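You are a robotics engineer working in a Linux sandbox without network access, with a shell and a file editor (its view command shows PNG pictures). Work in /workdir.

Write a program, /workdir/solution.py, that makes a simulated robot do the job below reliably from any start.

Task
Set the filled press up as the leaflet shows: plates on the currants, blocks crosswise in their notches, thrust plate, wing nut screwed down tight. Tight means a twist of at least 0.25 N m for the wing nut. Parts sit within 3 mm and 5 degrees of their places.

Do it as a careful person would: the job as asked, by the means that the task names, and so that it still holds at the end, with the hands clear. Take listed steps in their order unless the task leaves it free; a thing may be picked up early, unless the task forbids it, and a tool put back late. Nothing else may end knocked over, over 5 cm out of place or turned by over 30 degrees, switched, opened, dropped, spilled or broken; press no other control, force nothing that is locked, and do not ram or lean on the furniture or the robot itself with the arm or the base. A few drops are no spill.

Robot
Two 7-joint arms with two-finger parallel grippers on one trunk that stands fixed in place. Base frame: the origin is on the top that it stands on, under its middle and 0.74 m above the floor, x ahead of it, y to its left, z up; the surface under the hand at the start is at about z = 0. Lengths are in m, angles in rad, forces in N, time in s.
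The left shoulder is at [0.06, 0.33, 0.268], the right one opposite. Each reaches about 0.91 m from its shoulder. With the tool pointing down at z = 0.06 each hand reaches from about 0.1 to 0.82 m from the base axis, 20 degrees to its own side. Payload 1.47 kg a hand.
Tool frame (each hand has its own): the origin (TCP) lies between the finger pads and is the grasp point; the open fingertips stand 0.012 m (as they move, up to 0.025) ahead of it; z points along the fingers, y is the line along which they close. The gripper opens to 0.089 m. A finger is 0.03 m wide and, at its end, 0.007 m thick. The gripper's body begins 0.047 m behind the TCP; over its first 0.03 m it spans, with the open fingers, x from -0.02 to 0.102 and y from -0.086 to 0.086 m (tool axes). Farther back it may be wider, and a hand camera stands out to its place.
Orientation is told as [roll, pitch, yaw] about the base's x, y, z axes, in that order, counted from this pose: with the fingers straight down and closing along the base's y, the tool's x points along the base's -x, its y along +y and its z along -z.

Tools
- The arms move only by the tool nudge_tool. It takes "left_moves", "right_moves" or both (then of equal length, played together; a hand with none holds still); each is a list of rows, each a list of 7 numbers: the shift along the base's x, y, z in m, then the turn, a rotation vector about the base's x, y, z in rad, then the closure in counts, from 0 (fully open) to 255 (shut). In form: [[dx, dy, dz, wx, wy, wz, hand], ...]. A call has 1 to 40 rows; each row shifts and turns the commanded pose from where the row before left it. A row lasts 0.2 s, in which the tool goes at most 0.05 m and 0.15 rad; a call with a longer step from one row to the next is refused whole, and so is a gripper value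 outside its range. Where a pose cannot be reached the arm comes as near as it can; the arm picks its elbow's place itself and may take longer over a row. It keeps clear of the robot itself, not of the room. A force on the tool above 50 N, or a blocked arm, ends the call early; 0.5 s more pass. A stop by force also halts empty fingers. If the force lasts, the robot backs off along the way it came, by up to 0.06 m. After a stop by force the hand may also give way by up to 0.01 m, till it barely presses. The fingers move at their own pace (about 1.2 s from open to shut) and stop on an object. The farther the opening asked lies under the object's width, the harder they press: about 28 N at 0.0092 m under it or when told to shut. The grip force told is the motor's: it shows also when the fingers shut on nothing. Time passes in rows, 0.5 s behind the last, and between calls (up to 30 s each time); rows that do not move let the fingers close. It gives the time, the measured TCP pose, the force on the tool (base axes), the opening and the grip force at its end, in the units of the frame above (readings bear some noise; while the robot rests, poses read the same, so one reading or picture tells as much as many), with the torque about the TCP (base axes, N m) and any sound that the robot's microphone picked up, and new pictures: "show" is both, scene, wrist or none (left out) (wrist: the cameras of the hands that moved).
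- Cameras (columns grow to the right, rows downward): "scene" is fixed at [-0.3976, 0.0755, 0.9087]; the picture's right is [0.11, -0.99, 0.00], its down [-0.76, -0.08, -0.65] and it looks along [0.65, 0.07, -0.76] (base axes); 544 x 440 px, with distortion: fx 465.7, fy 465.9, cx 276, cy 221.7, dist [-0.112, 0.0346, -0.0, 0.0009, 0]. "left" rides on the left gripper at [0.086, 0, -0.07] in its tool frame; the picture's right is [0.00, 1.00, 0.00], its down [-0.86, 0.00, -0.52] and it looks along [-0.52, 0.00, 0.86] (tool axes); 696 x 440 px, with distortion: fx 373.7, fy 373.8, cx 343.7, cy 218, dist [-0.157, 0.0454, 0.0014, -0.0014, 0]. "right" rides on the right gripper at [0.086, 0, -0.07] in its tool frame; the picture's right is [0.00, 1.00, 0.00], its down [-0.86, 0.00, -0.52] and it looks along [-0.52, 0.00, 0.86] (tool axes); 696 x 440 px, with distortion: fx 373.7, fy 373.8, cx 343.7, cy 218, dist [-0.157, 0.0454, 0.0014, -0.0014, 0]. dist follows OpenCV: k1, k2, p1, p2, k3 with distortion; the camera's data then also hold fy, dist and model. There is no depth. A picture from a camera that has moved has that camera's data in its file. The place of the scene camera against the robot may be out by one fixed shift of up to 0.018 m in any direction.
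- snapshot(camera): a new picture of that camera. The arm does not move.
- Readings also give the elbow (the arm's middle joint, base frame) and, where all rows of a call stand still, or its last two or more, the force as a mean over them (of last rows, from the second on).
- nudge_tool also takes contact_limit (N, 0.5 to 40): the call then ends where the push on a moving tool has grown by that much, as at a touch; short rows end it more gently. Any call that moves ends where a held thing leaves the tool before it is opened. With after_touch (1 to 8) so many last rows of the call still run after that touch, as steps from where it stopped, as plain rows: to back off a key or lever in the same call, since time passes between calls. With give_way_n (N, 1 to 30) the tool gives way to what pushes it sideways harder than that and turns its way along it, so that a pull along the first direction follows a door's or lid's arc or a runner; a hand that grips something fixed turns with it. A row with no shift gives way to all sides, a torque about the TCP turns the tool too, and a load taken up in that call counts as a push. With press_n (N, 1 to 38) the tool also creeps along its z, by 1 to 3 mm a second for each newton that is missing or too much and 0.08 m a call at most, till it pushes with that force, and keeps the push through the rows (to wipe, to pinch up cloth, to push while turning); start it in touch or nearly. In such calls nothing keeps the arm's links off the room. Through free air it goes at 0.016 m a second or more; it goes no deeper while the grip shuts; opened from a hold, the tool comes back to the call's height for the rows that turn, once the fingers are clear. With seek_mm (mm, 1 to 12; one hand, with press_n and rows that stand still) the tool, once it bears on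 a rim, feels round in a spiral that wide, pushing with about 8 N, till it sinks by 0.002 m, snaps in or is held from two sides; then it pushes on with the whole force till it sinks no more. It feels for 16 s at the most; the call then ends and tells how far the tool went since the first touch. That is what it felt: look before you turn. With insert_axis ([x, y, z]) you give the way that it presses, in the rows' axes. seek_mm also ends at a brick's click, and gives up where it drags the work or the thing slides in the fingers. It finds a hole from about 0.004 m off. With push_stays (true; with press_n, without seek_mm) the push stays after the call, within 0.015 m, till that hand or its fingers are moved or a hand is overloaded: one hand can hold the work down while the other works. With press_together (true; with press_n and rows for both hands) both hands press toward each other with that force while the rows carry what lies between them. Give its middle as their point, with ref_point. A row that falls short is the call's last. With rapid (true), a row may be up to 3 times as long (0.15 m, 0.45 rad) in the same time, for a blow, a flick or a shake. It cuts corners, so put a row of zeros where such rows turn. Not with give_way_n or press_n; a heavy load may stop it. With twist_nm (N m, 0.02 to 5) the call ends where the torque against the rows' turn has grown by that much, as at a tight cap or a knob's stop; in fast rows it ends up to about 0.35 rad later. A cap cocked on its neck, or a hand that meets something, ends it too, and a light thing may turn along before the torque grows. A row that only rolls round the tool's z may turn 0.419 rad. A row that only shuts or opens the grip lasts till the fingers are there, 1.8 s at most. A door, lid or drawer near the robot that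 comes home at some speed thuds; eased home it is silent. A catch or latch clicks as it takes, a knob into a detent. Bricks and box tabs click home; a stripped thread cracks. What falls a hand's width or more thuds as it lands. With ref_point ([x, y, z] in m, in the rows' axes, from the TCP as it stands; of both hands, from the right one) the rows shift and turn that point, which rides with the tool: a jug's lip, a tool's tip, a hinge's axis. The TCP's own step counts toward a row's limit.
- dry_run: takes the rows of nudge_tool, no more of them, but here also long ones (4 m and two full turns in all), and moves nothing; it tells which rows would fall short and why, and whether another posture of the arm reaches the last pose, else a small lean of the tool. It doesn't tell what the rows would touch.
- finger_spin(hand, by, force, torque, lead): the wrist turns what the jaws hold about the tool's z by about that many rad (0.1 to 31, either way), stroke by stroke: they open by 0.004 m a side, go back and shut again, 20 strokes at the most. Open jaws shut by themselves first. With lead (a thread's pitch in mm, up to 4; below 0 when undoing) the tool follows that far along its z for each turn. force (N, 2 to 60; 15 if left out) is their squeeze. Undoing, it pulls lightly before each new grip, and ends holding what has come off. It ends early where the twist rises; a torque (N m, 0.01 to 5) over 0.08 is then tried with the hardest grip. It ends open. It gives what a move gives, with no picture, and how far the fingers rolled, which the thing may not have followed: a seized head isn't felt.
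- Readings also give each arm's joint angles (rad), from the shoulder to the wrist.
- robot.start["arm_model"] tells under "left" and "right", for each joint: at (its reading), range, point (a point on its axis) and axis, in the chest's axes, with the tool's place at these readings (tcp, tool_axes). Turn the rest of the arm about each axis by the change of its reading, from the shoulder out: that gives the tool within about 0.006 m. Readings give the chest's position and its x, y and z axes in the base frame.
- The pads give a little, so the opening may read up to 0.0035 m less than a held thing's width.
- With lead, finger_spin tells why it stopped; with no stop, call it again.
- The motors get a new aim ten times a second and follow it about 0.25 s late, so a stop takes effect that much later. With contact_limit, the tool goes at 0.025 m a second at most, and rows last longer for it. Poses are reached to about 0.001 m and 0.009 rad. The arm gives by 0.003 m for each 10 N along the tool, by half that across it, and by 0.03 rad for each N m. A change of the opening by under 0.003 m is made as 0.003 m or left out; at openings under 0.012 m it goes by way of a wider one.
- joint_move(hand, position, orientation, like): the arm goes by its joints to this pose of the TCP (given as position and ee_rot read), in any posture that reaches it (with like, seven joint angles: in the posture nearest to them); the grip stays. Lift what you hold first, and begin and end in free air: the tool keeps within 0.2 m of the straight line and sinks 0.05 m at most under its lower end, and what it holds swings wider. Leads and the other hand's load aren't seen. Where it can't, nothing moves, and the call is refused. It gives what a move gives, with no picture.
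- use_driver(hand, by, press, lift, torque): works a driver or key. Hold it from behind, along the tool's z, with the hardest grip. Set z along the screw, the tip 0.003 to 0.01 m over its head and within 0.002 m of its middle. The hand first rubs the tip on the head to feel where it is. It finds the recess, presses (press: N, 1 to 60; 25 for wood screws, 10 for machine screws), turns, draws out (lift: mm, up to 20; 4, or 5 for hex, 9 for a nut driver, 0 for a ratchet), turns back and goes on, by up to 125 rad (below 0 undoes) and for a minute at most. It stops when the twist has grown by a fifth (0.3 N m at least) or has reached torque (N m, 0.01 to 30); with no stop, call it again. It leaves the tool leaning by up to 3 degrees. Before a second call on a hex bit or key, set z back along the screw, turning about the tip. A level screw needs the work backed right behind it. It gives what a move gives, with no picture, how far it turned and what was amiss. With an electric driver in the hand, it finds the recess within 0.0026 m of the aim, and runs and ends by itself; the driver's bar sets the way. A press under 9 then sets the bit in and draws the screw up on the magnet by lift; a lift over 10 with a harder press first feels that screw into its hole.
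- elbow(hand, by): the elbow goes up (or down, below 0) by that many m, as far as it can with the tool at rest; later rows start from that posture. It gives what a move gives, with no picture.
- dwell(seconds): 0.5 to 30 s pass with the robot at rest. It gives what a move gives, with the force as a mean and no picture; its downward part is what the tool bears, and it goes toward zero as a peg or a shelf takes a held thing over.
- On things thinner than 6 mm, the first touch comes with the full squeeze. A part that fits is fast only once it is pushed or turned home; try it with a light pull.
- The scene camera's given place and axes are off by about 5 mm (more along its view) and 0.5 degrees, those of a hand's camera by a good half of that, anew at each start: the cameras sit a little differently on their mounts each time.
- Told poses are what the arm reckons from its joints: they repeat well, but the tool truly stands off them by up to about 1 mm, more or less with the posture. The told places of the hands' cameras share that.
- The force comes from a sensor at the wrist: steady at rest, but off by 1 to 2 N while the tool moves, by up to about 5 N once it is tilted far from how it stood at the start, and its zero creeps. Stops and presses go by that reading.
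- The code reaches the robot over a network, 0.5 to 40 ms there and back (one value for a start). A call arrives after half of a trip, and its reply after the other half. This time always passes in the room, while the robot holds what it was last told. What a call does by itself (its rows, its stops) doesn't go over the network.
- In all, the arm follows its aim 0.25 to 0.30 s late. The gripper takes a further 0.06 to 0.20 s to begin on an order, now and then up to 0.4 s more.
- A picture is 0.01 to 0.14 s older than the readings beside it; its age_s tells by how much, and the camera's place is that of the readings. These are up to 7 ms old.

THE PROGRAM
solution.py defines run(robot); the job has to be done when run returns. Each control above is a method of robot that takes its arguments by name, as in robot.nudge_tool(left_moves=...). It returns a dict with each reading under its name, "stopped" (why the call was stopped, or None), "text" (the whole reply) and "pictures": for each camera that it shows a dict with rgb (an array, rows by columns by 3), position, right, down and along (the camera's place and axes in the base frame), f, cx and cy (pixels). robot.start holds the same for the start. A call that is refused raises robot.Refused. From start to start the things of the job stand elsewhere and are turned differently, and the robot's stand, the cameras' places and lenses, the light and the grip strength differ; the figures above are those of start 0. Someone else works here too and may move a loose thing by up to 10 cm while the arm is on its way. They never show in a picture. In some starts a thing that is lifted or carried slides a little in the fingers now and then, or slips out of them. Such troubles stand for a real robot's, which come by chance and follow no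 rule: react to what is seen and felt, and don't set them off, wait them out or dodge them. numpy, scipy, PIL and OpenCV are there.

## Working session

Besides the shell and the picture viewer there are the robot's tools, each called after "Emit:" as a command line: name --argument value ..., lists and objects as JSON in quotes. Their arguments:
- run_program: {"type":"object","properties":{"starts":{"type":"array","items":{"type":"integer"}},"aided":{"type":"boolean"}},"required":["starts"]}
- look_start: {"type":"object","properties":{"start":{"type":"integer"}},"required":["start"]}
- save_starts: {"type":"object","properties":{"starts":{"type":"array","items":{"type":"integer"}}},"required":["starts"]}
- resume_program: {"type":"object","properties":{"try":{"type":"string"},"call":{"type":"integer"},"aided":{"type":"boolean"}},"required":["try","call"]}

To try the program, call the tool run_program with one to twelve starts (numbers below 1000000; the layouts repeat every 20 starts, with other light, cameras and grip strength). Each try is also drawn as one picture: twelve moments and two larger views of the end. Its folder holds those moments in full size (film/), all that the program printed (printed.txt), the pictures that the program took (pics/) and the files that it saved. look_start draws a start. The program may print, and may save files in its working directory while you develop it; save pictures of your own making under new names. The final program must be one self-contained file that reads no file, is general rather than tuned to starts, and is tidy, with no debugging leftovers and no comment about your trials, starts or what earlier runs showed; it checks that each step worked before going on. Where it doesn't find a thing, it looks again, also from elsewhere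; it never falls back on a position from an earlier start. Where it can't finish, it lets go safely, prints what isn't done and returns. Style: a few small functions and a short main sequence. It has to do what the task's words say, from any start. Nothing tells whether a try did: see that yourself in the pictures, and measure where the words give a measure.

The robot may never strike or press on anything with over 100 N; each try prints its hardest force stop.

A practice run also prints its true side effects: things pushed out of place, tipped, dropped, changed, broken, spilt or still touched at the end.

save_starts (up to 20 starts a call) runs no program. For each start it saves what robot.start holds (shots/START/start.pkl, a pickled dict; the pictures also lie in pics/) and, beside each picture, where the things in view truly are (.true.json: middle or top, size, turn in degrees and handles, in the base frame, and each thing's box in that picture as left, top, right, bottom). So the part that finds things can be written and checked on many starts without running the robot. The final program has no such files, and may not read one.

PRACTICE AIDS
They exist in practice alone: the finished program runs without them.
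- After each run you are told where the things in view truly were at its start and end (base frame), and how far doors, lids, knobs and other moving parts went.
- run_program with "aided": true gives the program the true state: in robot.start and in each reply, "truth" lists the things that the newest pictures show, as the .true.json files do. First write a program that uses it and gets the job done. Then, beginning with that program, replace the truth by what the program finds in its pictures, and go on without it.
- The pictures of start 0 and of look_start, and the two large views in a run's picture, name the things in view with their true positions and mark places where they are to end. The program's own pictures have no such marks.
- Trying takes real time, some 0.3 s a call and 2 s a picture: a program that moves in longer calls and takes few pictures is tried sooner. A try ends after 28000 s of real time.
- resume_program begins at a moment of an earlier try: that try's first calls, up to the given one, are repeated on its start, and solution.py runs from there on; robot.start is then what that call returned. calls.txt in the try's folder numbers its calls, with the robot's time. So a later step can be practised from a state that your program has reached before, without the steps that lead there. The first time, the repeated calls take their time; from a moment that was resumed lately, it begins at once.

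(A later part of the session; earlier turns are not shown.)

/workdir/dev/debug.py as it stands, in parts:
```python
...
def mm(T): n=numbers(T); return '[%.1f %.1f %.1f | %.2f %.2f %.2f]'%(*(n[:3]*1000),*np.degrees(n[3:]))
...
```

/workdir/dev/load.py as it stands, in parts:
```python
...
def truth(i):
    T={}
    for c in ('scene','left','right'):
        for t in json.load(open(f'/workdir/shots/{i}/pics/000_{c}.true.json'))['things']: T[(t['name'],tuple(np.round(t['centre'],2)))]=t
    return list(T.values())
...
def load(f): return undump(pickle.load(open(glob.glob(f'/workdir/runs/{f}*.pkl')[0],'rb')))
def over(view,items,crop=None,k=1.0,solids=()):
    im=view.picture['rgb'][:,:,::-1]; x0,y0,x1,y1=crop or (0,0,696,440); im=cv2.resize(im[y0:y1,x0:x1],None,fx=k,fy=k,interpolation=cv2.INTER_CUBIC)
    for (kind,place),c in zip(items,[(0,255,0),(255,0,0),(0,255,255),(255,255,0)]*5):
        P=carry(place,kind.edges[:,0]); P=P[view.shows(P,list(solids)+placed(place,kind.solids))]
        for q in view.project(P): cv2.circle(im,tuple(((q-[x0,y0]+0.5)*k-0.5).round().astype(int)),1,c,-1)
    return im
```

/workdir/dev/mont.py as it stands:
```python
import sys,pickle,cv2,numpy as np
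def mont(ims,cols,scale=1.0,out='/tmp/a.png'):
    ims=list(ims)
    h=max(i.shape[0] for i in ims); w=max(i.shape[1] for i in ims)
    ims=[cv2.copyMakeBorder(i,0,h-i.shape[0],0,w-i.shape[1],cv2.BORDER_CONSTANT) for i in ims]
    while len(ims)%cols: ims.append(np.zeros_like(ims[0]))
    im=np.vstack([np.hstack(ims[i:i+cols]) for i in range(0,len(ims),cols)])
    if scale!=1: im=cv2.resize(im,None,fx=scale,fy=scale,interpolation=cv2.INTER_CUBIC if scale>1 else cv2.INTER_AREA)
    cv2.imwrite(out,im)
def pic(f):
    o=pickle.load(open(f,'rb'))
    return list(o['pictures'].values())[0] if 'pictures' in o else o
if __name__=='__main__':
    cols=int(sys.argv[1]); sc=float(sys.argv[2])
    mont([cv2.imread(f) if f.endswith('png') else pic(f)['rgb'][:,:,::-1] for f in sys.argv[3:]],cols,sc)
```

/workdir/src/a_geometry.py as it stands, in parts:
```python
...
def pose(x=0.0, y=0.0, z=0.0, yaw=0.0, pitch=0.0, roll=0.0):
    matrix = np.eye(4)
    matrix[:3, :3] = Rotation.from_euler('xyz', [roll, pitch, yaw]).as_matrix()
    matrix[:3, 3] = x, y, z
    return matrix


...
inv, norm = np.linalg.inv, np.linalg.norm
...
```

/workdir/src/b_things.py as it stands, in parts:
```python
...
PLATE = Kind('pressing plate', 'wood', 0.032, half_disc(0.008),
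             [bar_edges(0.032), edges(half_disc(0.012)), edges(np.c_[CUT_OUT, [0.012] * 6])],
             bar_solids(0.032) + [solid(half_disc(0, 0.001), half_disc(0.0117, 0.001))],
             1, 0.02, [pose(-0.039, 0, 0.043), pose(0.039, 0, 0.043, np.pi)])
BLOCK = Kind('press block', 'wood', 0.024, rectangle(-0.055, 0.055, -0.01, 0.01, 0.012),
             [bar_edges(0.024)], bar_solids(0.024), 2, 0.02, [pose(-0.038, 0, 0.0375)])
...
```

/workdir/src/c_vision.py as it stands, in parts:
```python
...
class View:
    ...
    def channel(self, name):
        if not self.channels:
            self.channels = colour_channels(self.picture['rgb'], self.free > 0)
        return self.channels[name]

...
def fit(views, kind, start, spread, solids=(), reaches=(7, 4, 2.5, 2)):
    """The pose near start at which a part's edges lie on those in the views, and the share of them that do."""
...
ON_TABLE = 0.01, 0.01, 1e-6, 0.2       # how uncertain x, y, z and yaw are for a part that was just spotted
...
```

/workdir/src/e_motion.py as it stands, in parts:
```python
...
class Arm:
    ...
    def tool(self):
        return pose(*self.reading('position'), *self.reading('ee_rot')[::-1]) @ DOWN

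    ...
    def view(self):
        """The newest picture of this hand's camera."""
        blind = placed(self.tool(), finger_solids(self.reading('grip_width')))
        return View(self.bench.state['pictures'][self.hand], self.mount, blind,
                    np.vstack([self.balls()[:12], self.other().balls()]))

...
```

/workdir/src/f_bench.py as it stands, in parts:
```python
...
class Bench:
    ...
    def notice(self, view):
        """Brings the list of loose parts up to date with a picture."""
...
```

```bash
cd /workdir && cat src/g_task.py; cat dev/load.py dev/debug.py dev/fake.py dev/build.py
```

```text
# ---------------------------------------------------------------- taking parts

SPARE = 0.02        # how much wider than a part the fingers are when they go over it


def approach(grip):
    """The tool's way to a grip: where it looks from, where it slows down, and the grip itself."""
    return [grip @ pose(z=-0.09), grip @ pose(z=-0.035), grip]


def grasp(bench, arm, part, holds):
    """Takes the part with one of the holds (tool poses in its frame) and lifts it."""
    kind, opening = part.kind, part.kind.width + SPARE
    arm.fingers(opening)
    options = arm.options([approach(part.place @ hold) for hold in holds], bench.obstacles(part), opening)
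    hold = holds[arm.travel(options)]
    bench.notice(arm.look())
    dump(bench, 'hover')  # DEBUG
    near = [other for other in bench.loose if other.kind is kind and norm((other.place - part.place)[:3, 3]) < 0.025]
    if not near:
        bench.loose = [other for other in bench.loose if other is not part]
        raise Trouble(f'the {kind.name} is no longer where it was')
    place = min((near[0].place @ turn for turn in kind.turns), key=lambda place: norm(step_between(place, part.place)))
    if len(kind.turns) > 2:
        place = shifted(part.place, (place - part.place)[:3, 3])
    print('  seen', mm(place), 'was off by', mm(inv(part.place) @ place))  # DEBUG
    hover, low, grip = approach(place @ hold)
    if norm(step_between(place, part.place)[3:]) > 0.25 or not arm.options([[hover, low, grip]], bench.obstacles(near[0]), opening):
        raise Trouble(f'the {kind.name} lies otherwise than it seemed')
    arm.glide(low)
    blocked = arm.glide(grip, 0.005, contact_limit=5)
    place, share = fit([arm.look()], kind, place, ON_TABLE)
    off = step_between(place @ hold, arm.tool())
    print('  at grip', blocked, share, off)  # DEBUG
    dump(bench, 'grip')  # DEBUG
    if blocked or share < 0.45 or norm(off[:3]) > 0.005:
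        arm.glide(hover)
        raise Trouble(f'the {kind.name} is not between the fingers')
    arm.fingers(0)
    bench.loose.remove(near[0])
    arm.held = Part(kind, inv(arm.tool()) @ place)
    print('  width', arm.reading('grip_width'), arm.reading('grasp_force'), mm(DOWN @ arm.held.place))  # DEBUG
    arm.glide(low, 0.01)
    arm.glide(hover)
    measure_held(arm)


def measure_held(arm):
    """Sees how the part sits in the fingers now."""
    view = arm.look()
    tool = view.told @ inv(arm.lens)
    place, share = fit([view], arm.held.kind, tool @ arm.held.place, (0.003, 0.001, 0.001, 0.01, 0.02, 0.003), reaches=(10, 6, 3, 2))
    arm.held.place = inv(tool) @ place
    print('  held', mm(DOWN @ arm.held.place), 'share %.2f' % share, 'F', arm.reading('wrist_force'))  # DEBUG
    dump(arm.bench, 'held')  # DEBUG
    return view


def release(arm):
    kind, arm.held = arm.held.kind, None
    arm.fingers(kind.width + 0.012)
    arm.glide(arm.tool() @ pose(z=-0.03), 0.01)
    arm.glide(arm.tool() @ pose(z=-0.07))


# ---------------------------------------------------------------- building the stack

def holds_of(kind):
    return [turn @ hold for turn in kind.turns for hold in kind.holds]


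def carry_to(bench, slots):
    """Brings the held part over one of the slots, above the spindle; gives that slot."""
    arm = bench.main
    slots = [slot @ turn for slot in slots for turn in arm.held.kind.turns]
    tools = [slot @ inv(arm.held.place) for slot in slots]
    paths = [[shifted(tool, [0, 0, SPINDLE_TOP + 0.025 - slot[2, 3]]), tool] for slot, tool in zip(slots, tools)]
    return slots[arm.travel(arm.options(paths, bench.room, arm.held.kind.width, arm.held))]


def set_down(bench, slots, above, aside=0.0):
    arm = bench.main
    slot = carry_to(bench, slots)
    measure_held(arm)
    goal = lambda y, z: slot @ pose(0, y, z) @ inv(arm.held.place)
    arm.glide(goal(aside, SPINDLE_TOP + 0.02 - slot[2, 3]))
    arm.glide(goal(aside, above), 0.01)
    view = measure_held(arm)
    share, press, _ = fit_staves([view], bench.press, 1e-6)
    print('  staves', share, mm(inv(bench.press) @ press))  # DEBUG
    arm.glide(goal(0, above), 0.004, contact_limit=4)
    print('  over', mm(inv(slot) @ arm.tool() @ arm.held.place), arm.reading('wrist_force'))  # DEBUG
    touched = arm.glide(goal(0, -0.008), 0.001, contact_limit=4)
    print('  down', touched, mm(inv(slot) @ arm.tool() @ arm.held.place), arm.reading('wrist_force'), arm.reading('torque'))  # DEBUG
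    measure_held(arm)
    part = Part(arm.held.kind, arm.tool() @ arm.held.place)
    release(arm)
    part.place, share = fit([arm.look()], part.kind, part.place, (0.003, 0.003, 0.003, 0.03, 0.03, 0.03), placed(bench.press, [SPINDLE]))
    print('  lies', mm(inv(slot) @ part.place), 'share %.2f' % share, mm(part.place))  # DEBUG
    bench.stack.append(part)
    dump(bench, 'placed')  # DEBUG
    return slot


def take(bench, kind):
    arm = bench.main
    for attempt in range(6):
        choices = [(options[0][0], part) for part in bench.loose if part.kind is kind for options in [
            arm.options([approach(part.place @ hold) for hold in holds_of(kind)], bench.obstacles(part), kind.width + SPARE)] if options]
        try:
            return grasp(bench, arm, min(choices, key=lambda choice: choice[0])[1], holds_of(kind))
        except Trouble as trouble:
            print(trouble)


def run(robot):
    bench = Bench(robot)
    views = find_furniture(bench)
    bench.main.other().park()
    for view in views + measure_press(bench):
        bench.notice(view)
    print([(part.kind.name, numbers(part.place)[[0, 1, 3]]) for part in bench.loose])  # DEBUG
    dump(bench, 'survey')  # DEBUG
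    level = 0.124
    for turn in (0, np.pi):
        print('PLATE', N)
        take(bench, PLATE)
        set_down(bench, [bench.press @ pose(z=level, yaw=turn) @ pose(y=NOTCH)], 0.02, 0.012)
    level = np.mean([part.place[2, 3] for part in bench.stack]) + PLATE.height - LAP
    for layer in (1, 2, 3):
        for turn in (0, np.pi):
            print('BLOCK', N)
            if not any(part.kind is BLOCK for part in bench.loose): continue
            take(bench, BLOCK)
            set_down(bench, [bench.press @ pose(z=level, yaw=turn + layer * np.pi / 2) @ pose(y=NOTCH)], 0.018)
        level += BLOCK.height - LAP
    print('THRUST', N)
    take(bench, THRUST)
    level += LAP
    set_down(bench, [bench.press @ pose(z=level)], SPINDLE_TOP + 0.008 - level)
    print('NUT', N)
    take(bench, NUT)
    dump(bench, 'nut')
import glob,sys,pickle,json,time
sys.path.insert(0,'/workdir/dev')
for _f in sorted(glob.glob('/workdir/src/*.py')): exec(compile(open(_f).read(),_f,'exec'))
from mont import mont,pic
np.set_printoptions(precision=4,suppress=True,linewidth=200)
def start(i): return pickle.load(open(f'/workdir/shots/{i}/start.pkl','rb'))
def truth(i):
    T={}
    for c in ('scene','left','right'):
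        for t in json.load(open(f'/workdir/shots/{i}/pics/000_{c}.true.json'))['things']: T[(t['name'],tuple(np.round(t['centre'],2)))]=t
    return list(T.values())
def startviews(s):
    B={}
    for h in ('left','right'):
        c,r=Linkage(s,h).balls(np.array([s[h+'_joint angles']]),hand_balls(0.089)); B[h]=np.c_[c[0],r]
    V=[View(s['pictures']['scene'],balls=np.vstack(list(B.values())))]
    for h,o in (('left','right'),('right','left')):
        V.append(View(s['pictures'][h],blind=placed(pose(*s[h+'_position'],*s[h+'_ee_rot'][::-1])@DOWN,finger_solids(0.089)),balls=np.vstack([B[h][:12],B[o]])))
    return V
def shade(V):
    im=V.picture['rgb'][:,:,::-1].copy(); h,w=im.shape[:2]; p=V.picture
    uv=np.stack(np.meshgrid(np.arange(w),np.arange(h)),-1).reshape(-1,1,2).astype(float)
    n=cv2.undistortPoints(uv,np.array([[p['f'],0,p['cx']],[0,p['fy'],p['cy']],[0,0,1]]),p['dist']).reshape(-1,2)
    m=~V.shows(carry(V.camera,np.c_[n,np.ones(len(n))]*0.3)).reshape(h,w)
    im[m,1]=np.minimum(255,im[m,1].astype(int)+50); return im
exec(open('/workdir/dev/debug.py').read())
def load(f): return undump(pickle.load(open(glob.glob(f'/workdir/runs/{f}*.pkl')[0],'rb')))
def over(view,items,crop=None,k=1.0,solids=()):
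    im=view.picture['rgb'][:,:,::-1]; x0,y0,x1,y1=crop or (0,0,696,440); im=cv2.resize(im[y0:y1,x0:x1],None,fx=k,fy=k,interpolation=cv2.INTER_CUBIC)
    for (kind,place),c in zip(items,[(0,255,0),(255,0,0),(0,255,255),(255,255,0)]*5):
        P=carry(place,kind.edges[:,0]); P=P[view.shows(P,list(solids)+placed(place,kind.solids))]
        for q in view.project(P): cv2.circle(im,tuple(((q-[x0,y0]+0.5)*k-0.5).round().astype(int)),1,c,-1)
    return im
import pickle
np.set_printoptions(precision=4,suppress=True,linewidth=200)
_call=Bench.call; N=[0]
def _c(self,control,**a):
    _call(self,control,**a); N[0]+=1
    if self.state['stopped'] and 'changed by as much' not in str(self.state['stopped']): print('   call',N[0],control,'stopped:',self.state['stopped'])
    if 'heard' in self.state['text'] or 'sound' in self.state['text']: print('   call',N[0],[l for l in self.state['text'].split('\n') if 'heard' in l or 'sound' in l])
Bench.call=_c
def mm(T): n=numbers(T); return '[%.1f %.1f %.1f | %.2f %.2f %.2f]'%(*(n[:3]*1000),*np.degrees(n[3:]))
def dump(bench,name=None):
    d=dict(press=bench.press,room=bench.room,on_table=bench.on_table,loose=[(KINDS.index(p.kind),p.place) for p in bench.loose],stack=[(KINDS.index(p.kind),p.place) for p in bench.stack],
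      arms=[(a.closure,a.held and (KINDS.index(a.held.kind),a.held.place),a.mount,a.lens,vars(a.linkage)) for a in bench.arms],state=bench.state,n=N[0])
    pickle.dump(d,open(f'{N[0]:03d}_{name}.pkl','wb'))
def undump(d,robot=None):
    b=Bench.__new__(Bench); b.robot=robot; b.state=robot.start if robot else d['state']; b.press,b.room,b.on_table=d['press'],d['room'],d['on_table']
    b.loose=[Part(KINDS[k],p) for k,p in d['loose']]; b.stack=[Part(KINDS[k],p) for k,p in d['stack']]; b.arms=[]
    for h,(c,held,m,l,v) in zip(('left','right'),d['arms']):
        a=Arm.__new__(Arm); a.bench,a.hand,a.closure,a.mount,a.lens=b,h,c,m,l; a.held=held and Part(KINDS[held[0]],held[1]); a.linkage=Linkage.__new__(Linkage); vars(a.linkage).update(v); b.arms.append(a)
    b.main=b.arms[0]; N[0]=d['n']
    return b
exec(open('/workdir/dev/load.py').read())
dump=lambda *a:None
class Fake:
    class Refused(Exception): pass
    def __init__(s,i): s.start=start(i); s.s=dict(s.start); s.n=0; s.L={h:Linkage(s.start,h) for h in ('left','right')}; s.width={}
    def joint_move(s,hand,position,orientation,like):
        s.s=dict(s.s); s.s[hand+'_position']=position; s.s[hand+'_ee_rot']=orientation; s.s[hand+'_joint angles']=like; s.n+=1; return s.s
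    def nudge_tool(s,left_moves=None,right_moves=None,**k):
        h='left' if left_moves else 'right'; s.s=dict(s.s); T=pose(*s.s[h+'_position'],*s.s[h+'_ee_rot'][::-1])@DOWN
        for r in left_moves or right_moves:
            T[:3,3]+=r[:3]; T[:3,:3]=Rotation.from_rotvec(r[3:6]).as_matrix()@T[:3,:3]
        q,ok=s.L[h].solve([T],[s.s[h+'_joint angles']])
        if not ok[0]: print('  !! nudge short',mm(T@DOWN))
        n=numbers(T@DOWN); s.s[h+'_position']=n[:3]; s.s[h+'_ee_rot']=n[3:][::-1]; s.s[h+'_joint angles']=q[0]; s.s[h+'_grip_width']=max(0.089*(1-r[6]/255),0.02); s.n+=1
        return s.s
import os
def world(i):
    f=f'/workdir/dev/world{i}.pkl'
    if not os.path.exists(f):
        V=startviews(start(i))
        P=search(V,PRESS_PATTERN,(0.4,0),0.55,0.005,[0],MAST)[0][1]
        L=search(V,LEAFLET_PATTERN,(0.5,0),0.75,0.008,all_round(90),MAST+placed(P,PRESS))[0][1]
        pickle.dump((P@pose(yaw=np.pi if i in (4,7,17,18) else np.radians(-135)),L),open(f,'wb'))
    P,L=pickle.load(open(f,'rb'))
    r=Fake(i); b=Bench(r); b.press=P; b.room+=placed(L,[LEAFLET])+placed(P@pose(0,0.43,0,np.pi),[WALL])
    K={k.name:k for k in KINDS}
    b.loose=[Part(K[t['name']],pose(*t['centre'][:2],0,np.radians(t['yaw']))@pose(0,-0.003*(t['name']=='pressing plate'))) for t in truth(i) if t['name'] in K]
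    b.on_table=[P[:2,3],L[:2,3]]+[a.linkage.shoulder[:2] for a in b.arms]+[p.place[:2,3] for p in b.loose]
    for a in b.arms:
        q=a.reading('joint angles'); q[6]-=2.6*np.sign(q[6]); a.swing(q)
    return r,b
"""build.py [--final] [extra.py]: joins src/ into solution.py"""
import glob,sys,re
final='--final' in sys.argv
text=''.join(open(f).read() for f in sorted(glob.glob('/workdir/src/*.py')))
if final: text=''.join(l for l in text.splitlines(True) if not l.rstrip().endswith('# DEBUG'))
else:
    text+='\n\n'+open('/workdir/dev/debug.py').read()
    for f in sys.argv[1:]: text+='\n\n'+open(f).read()
compile(text,'solution.py','exec'); open('/workdir/solution.py','w').write(text); print(len(text.splitlines()),'lines')
```

```bash
cd /workdir && ls runs; for r in runs/*; do echo $r $(ls $r | wc -l); done; ls runs/011* | head -80
```

```text
002_start11
003_start11
004_start11
005_start11
006_start11
007_start11
008_start11
009_start11
010_start11
011_start13
011_start2
011_start31
runs/002_start11 1
runs/003_start11 13
runs/004_start11 31
runs/005_start11 34
runs/006_start11 7
runs/007_start11 6
runs/008_start11 15
runs/009_start11 6
runs/010_start11 37
runs/011_start13 33
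runs/011_start2 33
runs/011_start31 10
runs/011_start13:
021_survey.pkl
025_hover.pkl
028_grip.pkl
032_held.pkl
036_held.pkl
039_held.pkl
042_held.pkl
046_placed.pkl
050_hover.pkl
053_grip.pkl
057_held.pkl
061_held.pkl
064_held.pkl
067_held.pkl
071_placed.pkl
076_hover.pkl
079_grip.pkl
083_hover.pkl
086_grip.pkl
090_hover.pkl
093_grip.pkl
097_hover.pkl
100_grip.pkl
104_hover.pkl
107_grip.pkl
111_hover.pkl
114_grip.pkl
calls.txt
film
film.png
pics
printed.txt
solution.py

runs/011_start2:
022_survey.pkl
026_hover.pkl
029_grip.pkl
033_held.pkl
037_held.pkl
040_held.pkl
043_held.pkl
047_placed.pkl
052_hover.pkl
055_grip.pkl
059_held.pkl
063_held.pkl
066_held.pkl
069_held.pkl
073_placed.pkl
077_hover.pkl
080_grip.pkl
084_hover.pkl
087_grip.pkl
091_hover.pkl
094_grip.pkl
098_hover.pkl
101_grip.pkl
105_hover.pkl
108_grip.pkl
112_hover.pkl
115_grip.pkl
calls.txt
film
film.png
pics
printed.txt
solution.py

runs/011_start31:
021_survey.pkl
025_hover.pkl
028_grip.pkl
032_held.pkl
calls.txt
film
film.png
pics
printed.txt
```

View /workdir/start0/pics/000_scene.png

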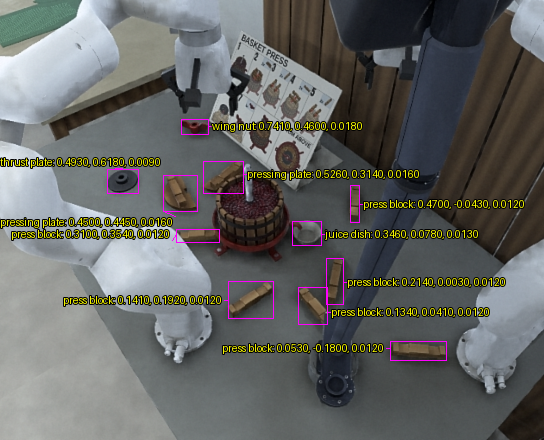

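```bash
cd /workdir && cat runs/011_start13/printed.txt | cut -c1-220; cat runs/011_start31/printed.txt | cut -c1-220 | tail -30; cat runs/011_start31/calls.txt | cut -c1-200 | tail -18
```

```text
furniture 0.7814388 1.2064368
wall 0.81495506 [153.7 432.7 0.0 | -44.00 0.00 0.00]
press 0.708066 -2.356194490192345 0.9157273215244229 [ 0.417   0.2206  0.     -2.3572  0.      0.    ] mount [ 0.9593  1.2964  1.0177  1.4297  4.1022 -0.6564]
[('press block', array([0.2205, 0.0807, 1.0292])), ('press block', array([ 0.3337, -0.0054,  0.8904])), ('wing nut', array([0.7538, 0.4043, 0.2325])), ('press block', array([0.2164, 0.2463, 0.0844])), ('press block', arr
PLATE [21]
  seen [465.0 470.3 0.0 | -168.05 0.00 0.00] was off by [0.0 0.0 0.0 | 0.00 0.00 0.00]
  at grip False 0.7285067873303167 [-0.      0.001   0.0007  0.      0.     -0.0001]
  width 0.02 25.8 [-38.8 1.0 -43.8 | 0.00 0.00 0.00]
  held [-38.5 0.2 -44.7 | -0.56 0.98 0.10] share 0.64 F [-0.1  0.6 -0.8]
  held [-39.1 0.2 -44.3 | -0.64 1.08 0.15] share 0.69 F [ 0.   0.4 -0.7]
  held [-39.3 0.2 -44.2 | -0.30 -0.13 0.14] share 0.82 F [-0.2  0.5 -0.9]
  staves 0.3488372093023256 [0.3 -0.1 0.0 | -0.11 0.00 0.00]
  over [-0.3 0.2 20.6 | -0.46 0.27 0.03] [ 0.   0.3 -0.9]
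  down True [0.2 0.2 -0.1 | 0.05 -0.13 0.14] [-0.1  0.2  0.6] [ 0.07 -0.06  0.02]
  held [-39.4 0.2 -44.1 | -0.27 0.05 0.15] share 0.73 F [-0.3  0.2  0.5]
  lies [-0.1 -0.4 0.6 | 0.29 -1.47 0.18] share 0.85 [439.4 198.4 124.6 | -134.77 -1.47 0.18]
PLATE [46]
  seen [552.9 352.9 0.0 | -121.82 0.00 0.00] was off by [0.0 0.0 0.0 | -0.00 0.00 0.00]
  at grip False 0.48660714285714285 [-0.0005 -0.0008 -0.0006  0.      0.      0.0007]
  width 0.02 26.3 [-38.1 0.1 -42.4 | 179.96 0.00 0.00]
  held [-36.4 0.0 -42.9 | 179.67 2.38 -0.06] share 0.67 F [ 0.1  0.3 -0.8]
  held [-36.3 -0.0 -43.0 | 179.78 2.45 -0.05] share 0.64 F [ 0.1  0.2 -0.7]
  held [-36.3 0.0 -43.0 | 179.72 2.48 -0.10] share 0.62 F [-0.1  0.4 -0.9]
  staves 0.37777777777777777 [0.6 0.9 0.0 | 0.03 0.00 0.00]
  over [0.1 0.0 19.5 | -0.03 0.36 0.08] [-0.1  0.2 -1. ]
  down True [0.4 -0.7 2.5 | -0.03 -0.04 0.08] [-0.2  0.   0.5] [-0.15  0.01  0.01]
  held [-36.5 -0.0 -43.1 | 179.69 2.13 -0.07] share 0.65 F [-0.2 -0.1  0.5]
  lies [-1.3 0.1 -0.1 | 0.26 -0.78 0.55] share 0.94 [393.4 242.5 123.9 | 45.20 -0.78 0.55]
BLOCK [71]
  seen [326.1 383.9 0.0 | 19.76 0.00 0.00] was off by [-10.3 -1.4 0.0 | -0.10 0.00 0.00]
  at grip False 0.4015151515151515 [-0.0002 -0.0002 -0.0002 -0.0019 -0.0007  0.0002]
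the press block is not between the fingers
  seen [326.1 383.9 0.0 | 19.76 0.00 0.00] was off by [0.0 0.0 0.0 | 0.00 0.00 0.00]
  at grip False 0.3787878787878788 [ 0.001   0.0003 -0.     -0.0019 -0.0007 -0.0003]
the press block is not between the fingers
  seen [326.1 383.9 0.0 | 19.76 0.00 0.00] was off by [0.0 0.0 0.0 | 0.00 0.00 0.00]
  at grip False 0.3787878787878788 [-0.0005  0.0003 -0.0003 -0.0022  0.0003 -0.0076]
the press block is not between the fingers
  seen [326.1 383.9 0.0 | 19.76 0.00 0.00] was off by [0.0 0.0 0.0 | 0.00 0.00 0.00]
  at grip False 0.4015151515151515 [-0.0005  0.0001  0.0001 -0.0019 -0.0007  0.0023]
the press block is not between the fingers
  seen [326.1 383.9 0.0 | 19.76 0.00 0.00] was off by [0.0 0.0 0.0 | 0.00 0.00 0.00]
  at grip False 0.4015151515151515 [ 0.0001  0.      0.0004  0.0064 -0.003  -0.0085]
the press block is not between the fingers
  seen [326.1 383.9 0.0 | 19.76 0.00 0.00] was off by [0.0 0.0 0.0 | 0.00 0.00 0.00]
  at grip False 0.44696969696969696 [-0.0014 -0.0003 -0.0001 -0.0026  0.0012  0.0017]
the press block is not between the fingers
Traceback (most recent call last):
  File "solution.py", line 867, in run
    set_down(bench, [bench.press @ pose(z=level, yaw=turn + layer * np.pi / 2) @ pose(y=NOTCH)], 0.018)
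    ~~~~~~~~^^^^^^^^^^^^^^^^^^^^^^^^^^^^^^^^^^^^^^^^^^^^^^^^^^^^^^^^^^^^^^^^^^^^^^^^^^^^^^^^^^^^^^^^^^^
  File "solution.py", line 815, in set_down
    slot = carry_to(bench, slots)
  File "solution.py", line 807, in carry_to
    slots = [slot @ turn for slot in slots for turn in arm.held.kind.turns]
                                                       ^^^^^^^^^^^^^
AttributeError: 'NoneType' object has no attribute 'kind'
[('press block', array([ 0.1825, -0.0152,  0.6986])), ('press block', array([ 0.2965, -0.0862,  1.6262])), ('press block', array([ 0.1087, -0.1429,  2.4475])), ('press block', array([0.1852, 0.0639, 0.6806])), ('press bl
PLATE [21]
  seen [561.9 291.4 0.0 | -113.59 0.00 0.00] was off by [0.0 0.0 0.0 | 0.00 0.00 0.00]
  at grip False 0.6473214285714286 [-0.0003 -0.0005  0.0001 -0.0046 -0.0056  0.007 ]
  width 0.0201 28.1 [-39.4 0.2 -43.4 | -0.51 -0.40 -0.40]
  held [-39.5 -0.2 -43.7 | 0.15 -0.59 -0.25] share 0.78 F [ 0.2  0.2 -0.4]
   call 33 joint_move stopped: stopped (left hand): the held thing left the tool; the commanded pose is now the measured one
   call 33 ['heard: thud']
Traceback (most recent call last):
  File "solution.py", line 860, in run
    set_down(bench, [bench.press @ pose(z=level, yaw=turn) @ pose(y=NOTCH)], 0.02, 0.012)
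    ~~~~~~~~^^^^^^^^^^^^^^^^^^^^^^^^^^^^^^^^^^^^^^^^^^^^^^^^^^^^^^^^^^^^^^^^^^^^^^^^^^^^^
  File "solution.py", line 815, in set_down
    slot = carry_to(bench, slots)
  File "solution.py", line 810, in carry_to
    return slots[arm.travel(arm.options(paths, bench.room, arm.held.kind.width, arm.held))]
                 ~~~~~~~~~~^^^^^^^^^^^^^^^^^^^^^^^^^^^^^^^^^^^^^^^^^^^^^^^^^^^^^^^^^^^^^^^
  File "solution.py", line 588, in travel
    self.swing(posture)
    ~~~~~~~~~~^^^^^^^^^
  File "solution.py", line 578, in swing
    self.check_hold()
    ~~~~~~~~~~~~~~~^^
  File "solution.py", line 619, in check_hold
    raise Trouble(f'the {name} slipped out of the fingers')
<run_path>.Trouble: the pressing plate slipped out of the fingers
16 30.9 s joint_move
17 31.6 s nudge_tool
18 33.6 s joint_move
19 34.3 s nudge_tool
20 36.4 s joint_move
21 37.1 s nudge_tool
22 67.2 s nudge_tool
23 68.4 s joint_move
24 70.6 s joint_move
25 71.3 s nudge_tool
26 74.1 s nudge_tool
27 76.2 s nudge_tool
28 77.0 s nudge_tool
29 78.3 s nudge_tool
30 79.7 s nudge_tool
31 80.8 s nudge_tool
32 81.6 s nudge_tool
33 83.5 s joint_move
```

```bash
cd /workdir && cat runs/010_start11/printed.txt | cut -c1-220 | tail -60; cat runs/010_start11/calls.txt | cut -c1-200 | tail -32
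```

```text
furniture 0.72717744 1.2151315
wall 0.6938908 [153.4 432.0 0.0 | -45.00 0.00 0.00]
press 0.7973389 -2.356194490192345 0.9183673469387755 [ 0.3463  0.1488  0.     -2.3592  0.      0.    ] mount [ 0.4178  0.1427  4.7552  0.2419  0.3794 -1.9949]
[('pressing plate', array([ 0.5629,  0.2923, -1.9866])), ('press block', array([ 0.1826, -0.0142,  0.6966])), ('press block', array([ 0.2964, -0.085 ,  1.6305])), ('press block', array([ 0.109 , -0.1414,  2.4477])), ('pr
PLATE [21]
  seen [324.8 342.1 -0.0 | -99.28 0.00 0.00] was off by [0.3 -1.5 -0.0 | -0.11 0.00 0.00]
  at grip False 0.7127659574468085 [ 0.0004  0.0006  0.      0.0023  0.0016 -0.0019]
  width 0.0202 20.8 [39.7 -0.1 -42.8 | 0.11 -0.11 0.11]
  held [40.4 0.3 -42.9 | -0.10 -0.34 0.11] share 0.65 F [ 0.   0.4 -1.4]
  held [40.7 0.3 -43.0 | 0.03 -0.50 0.11] share 0.65 F [ 0.2  0.5 -1.2]
  held [40.8 0.3 -43.1 | 0.04 -0.45 0.10] share 0.69 F [ 0.   0.  -1.3]
  staves 0.6479591836734694 [0.6 -0.5 0.0 | -0.02 0.00 0.00]
  over [-0.2 0.8 20.4 | 0.34 -0.04 -0.02] [ 0.1  0.4 -0.9]
  down True [-0.1 0.8 1.4 | 0.22 -0.16 -0.02] [0.  0.3 0.5] [-0.08  0.01  0.  ]
  held [39.6 0.3 -42.5 | -0.29 -0.21 0.12] share 0.77 F [0.2 0.2 0.1]
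  lies [-1.4 0.5 2.1 | 0.06 0.39 0.29] share 0.95 [370.2 126.8 124.1 | -135.11 0.39 0.29]
PLATE [46]
  seen [562.6 291.1 -0.0 | -114.02 0.00 0.00] was off by [1.3 0.2 -0.0 | -0.20 0.00 0.00]
  at grip False 0.8118279569892473 [ 0.0008  0.001   0.0004  0.0072 -0.001  -0.0057]
  width 0.0202 21.3 [40.6 -0.2 -43.0 | 0.33 -0.52 -0.00]
  held [41.9 0.2 -43.7 | 0.03 -0.73 0.01] share 0.57 F [-0.1  0.4 -1.3]
  held [41.5 0.2 -43.4 | -0.18 -0.94 0.01] share 0.48 F [ 0.   0.3 -1.4]
  held [40.9 0.2 -43.0 | -0.23 -0.90 0.02] share 0.55 F [ 0.   0.1 -0.9]
  staves 0.45918367346938777 [0.2 0.3 0.0 | -0.19 0.00 0.00]
  over [0.7 0.1 20.2 | -0.14 -0.10 0.13] [-0.4  0.5 -1. ]
  down True [0.2 -0.5 1.9 | -0.13 0.19 -0.10] [-0.1  0.2  0.8] [ 0.03 -0.06  0.  ]
  held [40.5 0.2 -42.5 | -0.46 -1.04 0.03] share 0.65 F [0.  0.3 0.2]
  lies [0.3 0.4 2.3 | 0.24 0.35 0.26] share 0.96 [323.7 172.0 124.3 | 45.07 0.35 0.26]
BLOCK [71]
  seen [295.6 -87.2 -0.0 | 92.84 0.00 0.00] was off by [-2.2 0.9 -0.0 | -0.58 0.00 0.00]
  at grip False 0.8245614035087719 [ 0.0006 -0.0001 -0.0004  0.002   0.0001 -0.0027]
  width 0.0202 20.9 [40.1 0.7 -37.2 | 0.15 0.11 0.00]
   call 81 nudge_tool stopped: stopped in row 3 (left hand): the held thing left the tool; the commanded pose is now the measured one
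the press block slipped out of the fingers
  seen [316.3 -215.6 -0.0 | 139.18 0.00 0.00] was off by [-0.3 6.0 -0.0 | -0.35 0.00 0.00]
  at grip False 0.7652173913043478 [-0.0004  0.0008  0.0001 -0.002  -0.0023  0.0053]
  width 0.0202 20.5 [39.3 0.2 -37.5 | -0.31 -0.17 0.12]
  held [39.8 0.3 -38.0 | -0.11 -0.43 0.11] share 0.70 F [ 0.   0.4 -0.3]
  held [41.5 0.2 -37.0 | -0.12 -2.34 0.11] share 0.37 F [-0.2  0.1 -0.6]
  held [41.8 -0.2 -37.0 | -0.46 -2.54 0.13] share 0.45 F [-0.4  0.1 -0.3]
  staves 0.6901408450704225 [0.4 -0.1 0.0 | -0.11 0.00 0.00]
  over [-0.1 -0.4 17.7 | -0.30 0.04 -0.01] [-0.5  0.3 -0.2]
  down True [-0.2 -0.3 -1.4 | -0.30 0.04 -0.01] [0.  0.1 0.8] [-0.03  0.    0.01]
  held [41.3 0.3 -35.6 | -0.17 -4.20 0.11] share 0.75 F [0.  0.2 0.5]
  lies [-1.9 -0.4 0.1 | 0.29 0.33 -0.28] share 0.94 [370.6 170.3 146.3 | 135.12 0.33 -0.28]
BLOCK [104]
  seen [181.6 -15.5 0.0 | 39.72 0.00 0.00] was off by [-1.6 -0.4 0.0 | -0.19 0.00 0.00]
  at grip False 0.7931034482758621 [ 0.0006 -0.0004 -0.0003  0.0031  0.0026  0.0041]
  width 0.0202 20.9 [39.9 0.5 -37.3 | -0.23 0.11 -0.23]
  held [39.3 0.4 -37.1 | 0.01 -0.11 -0.23] share 0.74 F [ 0.   0.1 -0.5]
  held [39.3 0.5 -37.3 | 0.07 0.09 -0.23] share 0.57 F [-0.1  0.7 -0.3]
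  held [39.0 0.4 -37.1 | 0.24 0.06 -0.23] share 0.58 F [-0.4  0.4 -0.1]
  staves 0.5868544600938967 [0.2 -0.0 0.0 | -0.07 0.00 0.00]
  over [-0.6 -0.1 17.7 | -0.12 -0.11 -0.06] [-0.2  0.4 -0.4]
  down True [-0.3 0.2 -0.3 | -0.12 -0.11 -0.06] [-0.8  0.9  0.4] [-0.12 -0.1   0.01]
  held [39.3 0.3 -37.4 | 0.19 0.18 -0.23] share 0.60 F [-0.6  0.8  0.4]
  lies [-0.4 -0.5 0.3 | -0.24 0.47 -0.09] share 0.89 [324.3 126.3 146.5 | 134.59 0.47 -0.09]
98 180.3 s nudge_tool
99 185.5 s nudge_tool
100 186.2 s nudge_tool
101 187.4 s nudge_tool
102 188.7 s nudge_tool
103 190.2 s nudge_tool
104 191.0 s nudge_tool
105 192.2 s nudge_tool
106 193.4 s joint_move
107 195.8 s joint_move
108 197.0 s joint_move
109 197.7 s nudge_tool
110 200.6 s nudge_tool
111 202.5 s nudge_tool
112 203.2 s nudge_tool
113 204.7 s nudge_tool
114 206.2 s nudge_tool
115 207.4 s nudge_tool
116 208.2 s nudge_tool
117 209.5 s joint_move
118 212.2 s joint_move
119 212.9 s nudge_tool
120 213.7 s nudge_tool
121 216.1 s nudge_tool
122 216.8 s nudge_tool
123 217.6 s nudge_tool
124 222.5 s nudge_tool
125 223.2 s nudge_tool
126 224.4 s nudge_tool
127 225.6 s nudge_tool
128 226.9 s nudge_tool
129 227.7 s nudge_tool
```

```bash
cd /workdir && cat > /tmp/t1.py <<'E'
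exec(open('/workdir/dev/load.py').read())
for f in ['011_start13/076','011_start13/079','011_start2/077','011_start2/080']:
    b=load(f); a=b.main; v=a.view()
    p=min((p for p in b.loose if p.kind is BLOCK),key=lambda p:norm(p.place[:2,3]-a.tool()[:2,3]))
    v.channel('wood')
    print(f)
    for x in (-0.014,-0.007,0,0.007,0.014):
        t=time.time(); pl,s=fit([v],BLOCK,p.place@pose(x),ON_TABLE); print('  ',x,mm(inv(p.place)@pl),round(s,2),round(time.time()-t,3))
t=time.time(); b.notice(v); print(time.time()-t)
for r in ('010_start11','011_start13'):
  for f in sorted(glob.glob(f'runs/{r}/*.pkl'))[:14]:
    d=pickle.load(open(f,'rb')); print(f[-14:],d['state']['left_joint angles'])
E
python3 /tmp/t1.py
```

```text
011_start13/076
   -0.014 [-11.0 0.0 -0.0 | 0.09 0.00 0.00] 0.58 0.012
   -0.007 [-8.3 0.0 0.0 | 0.11 0.00 0.00] 0.56 0.01
   0 [-1.5 -0.0 0.0 | 0.06 0.00 0.00] 0.53 0.01
   0.007 [9.5 0.0 0.0 | 0.06 0.00 0.00] 0.78 0.01
   0.014 [11.0 0.0 0.0 | 0.06 0.00 0.00] 0.75 0.008
011_start13/079
   -0.014 [-12.7 -0.2 -0.0 | 0.70 0.00 0.00] 0.27 0.012
   -0.007 [-7.4 -0.2 0.0 | 0.55 0.00 0.00] 0.28 0.009
   0 [-0.0 -0.1 -0.0 | 0.08 0.00 0.00] 0.4 0.013
   0.007 [9.1 -0.1 -0.0 | 0.04 0.00 0.00] 0.7 0.009
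   0.014 [12.5 -0.1 -0.0 | 0.02 0.00 0.00] 0.64 0.009
011_start2/077
   -0.014 [-9.4 -0.0 -0.0 | -0.03 0.00 0.00] 0.75 0.01
   -0.007 [-7.7 -0.0 -0.0 | -0.04 0.00 0.00] 0.93 0.018
   0 [-0.0 0.0 -0.0 | 0.00 0.00 0.00] 0.55 0.009
   0.007 [7.9 0.0 -0.0 | 0.10 0.00 0.00] 0.55 0.008
   0.014 [14.2 0.0 -0.0 | 0.07 0.00 0.00] 0.53 0.008
011_start2/080
   -0.014 [-11.2 -0.4 -0.0 | -0.14 0.00 0.00] 0.65 0.009
   -0.007 [-8.0 -0.4 -0.0 | -0.11 0.00 0.00] 0.88 0.009
   0 [0.3 -0.5 -0.0 | -0.10 0.00 0.00] 0.37 0.009
   0.007 [7.3 -0.4 -0.0 | 0.21 0.00 0.00] 0.26 0.009
   0.014 [13.7 -0.5 -0.0 | -0.64 0.00 0.00] 0.26 0.009
2.3321378231048584
021_survey.pkl [0.513, -0.482, 0.044, 2.318, 0.019, 1.309, 2.583]
/025_hover.pkl [-0.188, -0.546, 0.003, 2.829, 0.005, 0.862, 1.222]
1/028_grip.pkl [-0.195, -0.237, 0.014, 2.932, 0.0, 0.449, 1.223]
1/032_held.pkl [-0.195, -0.555, 0.012, 2.841, 0.01, 0.859, 1.213]
1/036_held.pkl [0.466, -0.335, 0.016, 2.168, -0.002, 1.309, 1.269]
1/039_held.pkl [0.457, -0.208, 0.035, 2.395, 0.0, 0.955, 1.269]
1/042_held.pkl [0.449, -0.216, 0.031, 2.457, 0.002, 0.901, 1.265]
046_placed.pkl [0.44, -0.321, 0.045, 2.255, 0.0, 1.21, 1.269]
/050_hover.pkl [0.052, 0.271, -0.052, 1.986, 0.019, 0.887, 1.145]
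1/053_grip.pkl [0.012, 0.433, -0.005, 2.046, -0.009, 0.661, 1.159]
1/057_held.pkl [0.014, 0.271, -0.007, 1.984, -0.003, 0.888, 1.164]
1/061_held.pkl [0.667, -0.611, 0.002, 2.372, 0.012, 1.384, -1.693]
1/064_held.pkl [0.668, -0.6, -0.005, 2.7, 0.01, 1.044, -1.7]
1/067_held.pkl [0.672, -0.522, -0.012, 2.705, 0.016, 0.958, -1.707]
021_survey.pkl [0.298, -0.344, -0.002, 2.206, -0.002, 1.279, 2.599]
/025_hover.pkl [-0.253, -0.126, -0.091, 2.475, -0.016, 0.792, -0.124]
3/028_grip.pkl [-0.251, 0.101, -0.093, 2.541, 0.019, 0.499, -0.154]
3/032_held.pkl [-0.25, -0.124, -0.096, 2.475, -0.017, 0.791, -0.124]
3/036_held.pkl [0.38, -0.305, 0.031, 2.135, 0.023, 1.319, 1.194]
3/039_held.pkl [0.374, -0.185, 0.051, 2.354, 0.03, 0.983, 1.206]
3/042_held.pkl [0.368, -0.201, 0.056, 2.436, 0.016, 0.906, 1.206]
046_placed.pkl [0.36, -0.305, 0.059, 2.238, 0.019, 1.21, 1.201]
/050_hover.pkl [-0.159, 0.265, 0.054, 1.991, -0.017, 0.888, -2.222]
3/053_grip.pkl [-0.122, 0.429, 0.014, 2.053, -0.009, 0.66, -2.229]
3/057_held.pkl [-0.131, 0.262, 0.023, 1.998, -0.009, 0.881, -2.229]
3/061_held.pkl [0.339, -0.529, 0.033, 2.33, -0.021, 1.325, 1.162]
3/064_held.pkl [0.346, -0.503, 0.019, 2.642, -0.042, 0.979, 1.175]
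3/067_held.pkl [0.346, -0.419, 0.031, 2.632, -0.037, 0.915, 1.185]
```

```bash
cd /workdir && cat > /tmp/t1.py <<'E'
exec(open('/workdir/dev/load.py').read())
ims=[]
for f,x in [('011_start13/079',0.009),('011_start2/080',-0.008)]:
    b=load(f); a=b.main; v=a.view()
    p=min((p for p in b.loose if p.kind is BLOCK),key=lambda p:norm(p.place[:2,3]-a.tool()[:2,3]))
    pl=p.place@pose(x)
    for i in range(4):
        pl,s=fit([v],BLOCK,pl,ON_TABLE); print('  ',x,mm(inv(p.place)@pl),round(s,2))
    ims.append(over(v,[],(244,0,444,360),2)); ims.append(over(v,[(BLOCK,pl)],(244,0,444,360),2))
cv2.imwrite('/tmp/a.png',np.hstack(ims))
E
python3 /tmp/t1.py
```

```text
   0.009 [9.1 -0.1 -0.0 | 0.04 0.00 0.00] 0.7
   0.009 [9.1 -0.1 -0.0 | 0.04 0.00 0.00] 0.7
   0.009 [9.1 -0.1 -0.0 | 0.04 0.00 0.00] 0.69
   0.009 [9.1 -0.1 -0.0 | 0.05 0.00 0.00] 0.7
   -0.008 [-8.0 -0.4 -0.0 | -0.12 0.00 0.00] 0.89
   -0.008 [-8.0 -0.4 -0.0 | -0.11 0.00 0.00] 0.89
   -0.008 [-8.0 -0.4 -0.0 | -0.11 0.00 0.00] 0.89
   -0.008 [-8.0 -0.4 -0.0 | -0.12 0.00 0.00] 0.88
```

View /tmp/a.png

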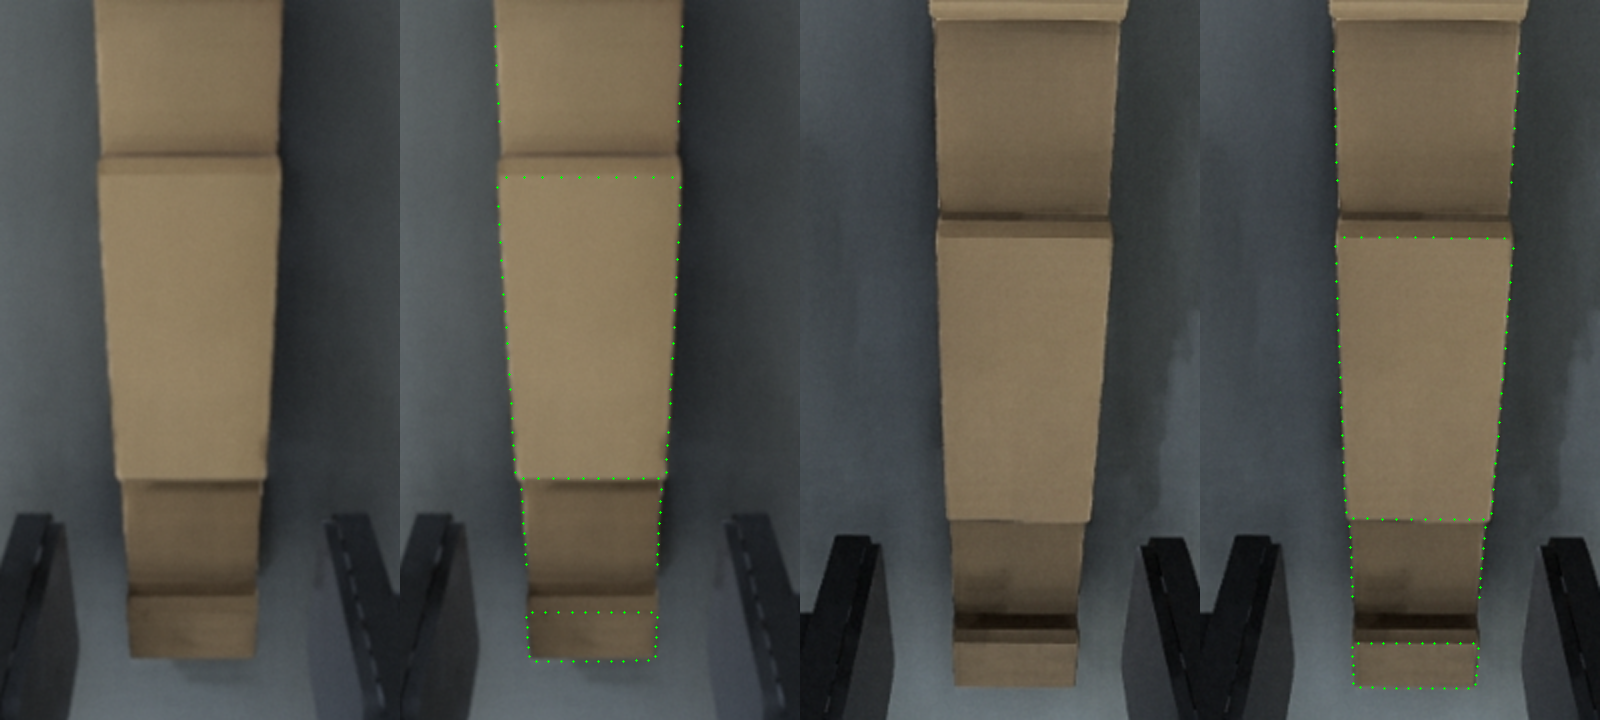

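```bash
cd /workdir && cat > /tmp/t1.py <<'E'
exec(open('/workdir/dev/load.py').read())
for t in truth(13): print(t['name'],t['centre'],t.get('yaw'))
ims=[]
b=load('011_start13/053'); a=b.main; v=a.view()
p=min((p for p in b.loose if p.kind is PLATE),key=lambda p:norm(p.place[:2,3]-a.tool()[:2,3]))
print(mm(p.place),mm(p.place@pose(0,0.003)))
pl,s=fit([v],PLATE,p.place,ON_TABLE); print(mm(pl),s)
ims.append(over(v,[(PLATE,pl)],(144,0,544,400),2))
pl2,s=fit([v],PLATE,p.place,(0.01,0.01,0.005,0.1,0.05,0.05)); print(mm(pl2),s)
b=load('011_start13/057'); a=b.main; v=a.view()
ims.append(over(v,[(PLATE,a.tool()@a.held.place)],(144,0,544,400),2))
cv2.imwrite('/tmp/a.png',np.hstack(ims))
E
python3 /tmp/t1.py; ls runs/011_start13/pics | head -12
```

```text
pressing plate [0.466, 0.467, 0.016] -168.0
pressing plate [0.558, 0.353, 0.016] -122.0
press block [0.335, 0.387, 0.012] -160.0
press block [0.22, 0.079, 0.012] 59.0
press block [0.211, -0.072, 0.012] 60.0
press block [0.216, 0.244, 0.012] -175.0
press block [0.376, -0.202, 0.012] -60.0
press block [0.334, -0.008, 0.012] -129.0
thrust plate [0.669, 0.472, 0.009] -48.0
wing nut [0.755, 0.403, 0.018] -167.0
juice dish [0.417, 0.078, 0.013] -135.0
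[552.9 352.9 0.0 | -121.82 0.00 0.00] [555.4 351.3 0.0 | -121.82 0.00 0.00]
[553.5 353.9 -0.0 | -121.83 0.00 0.00] 0.48660714285714285
[554.3 355.2 -0.7 | -122.11 1.73 -0.01] 0.6160714285714286
000_left.json
000_left.png
000_right.json
000_right.png
000_scene.json
000_scene.png
002_left.json
002_left.png
005_right.json
005_right.png
007_left.json
007_left.png
```

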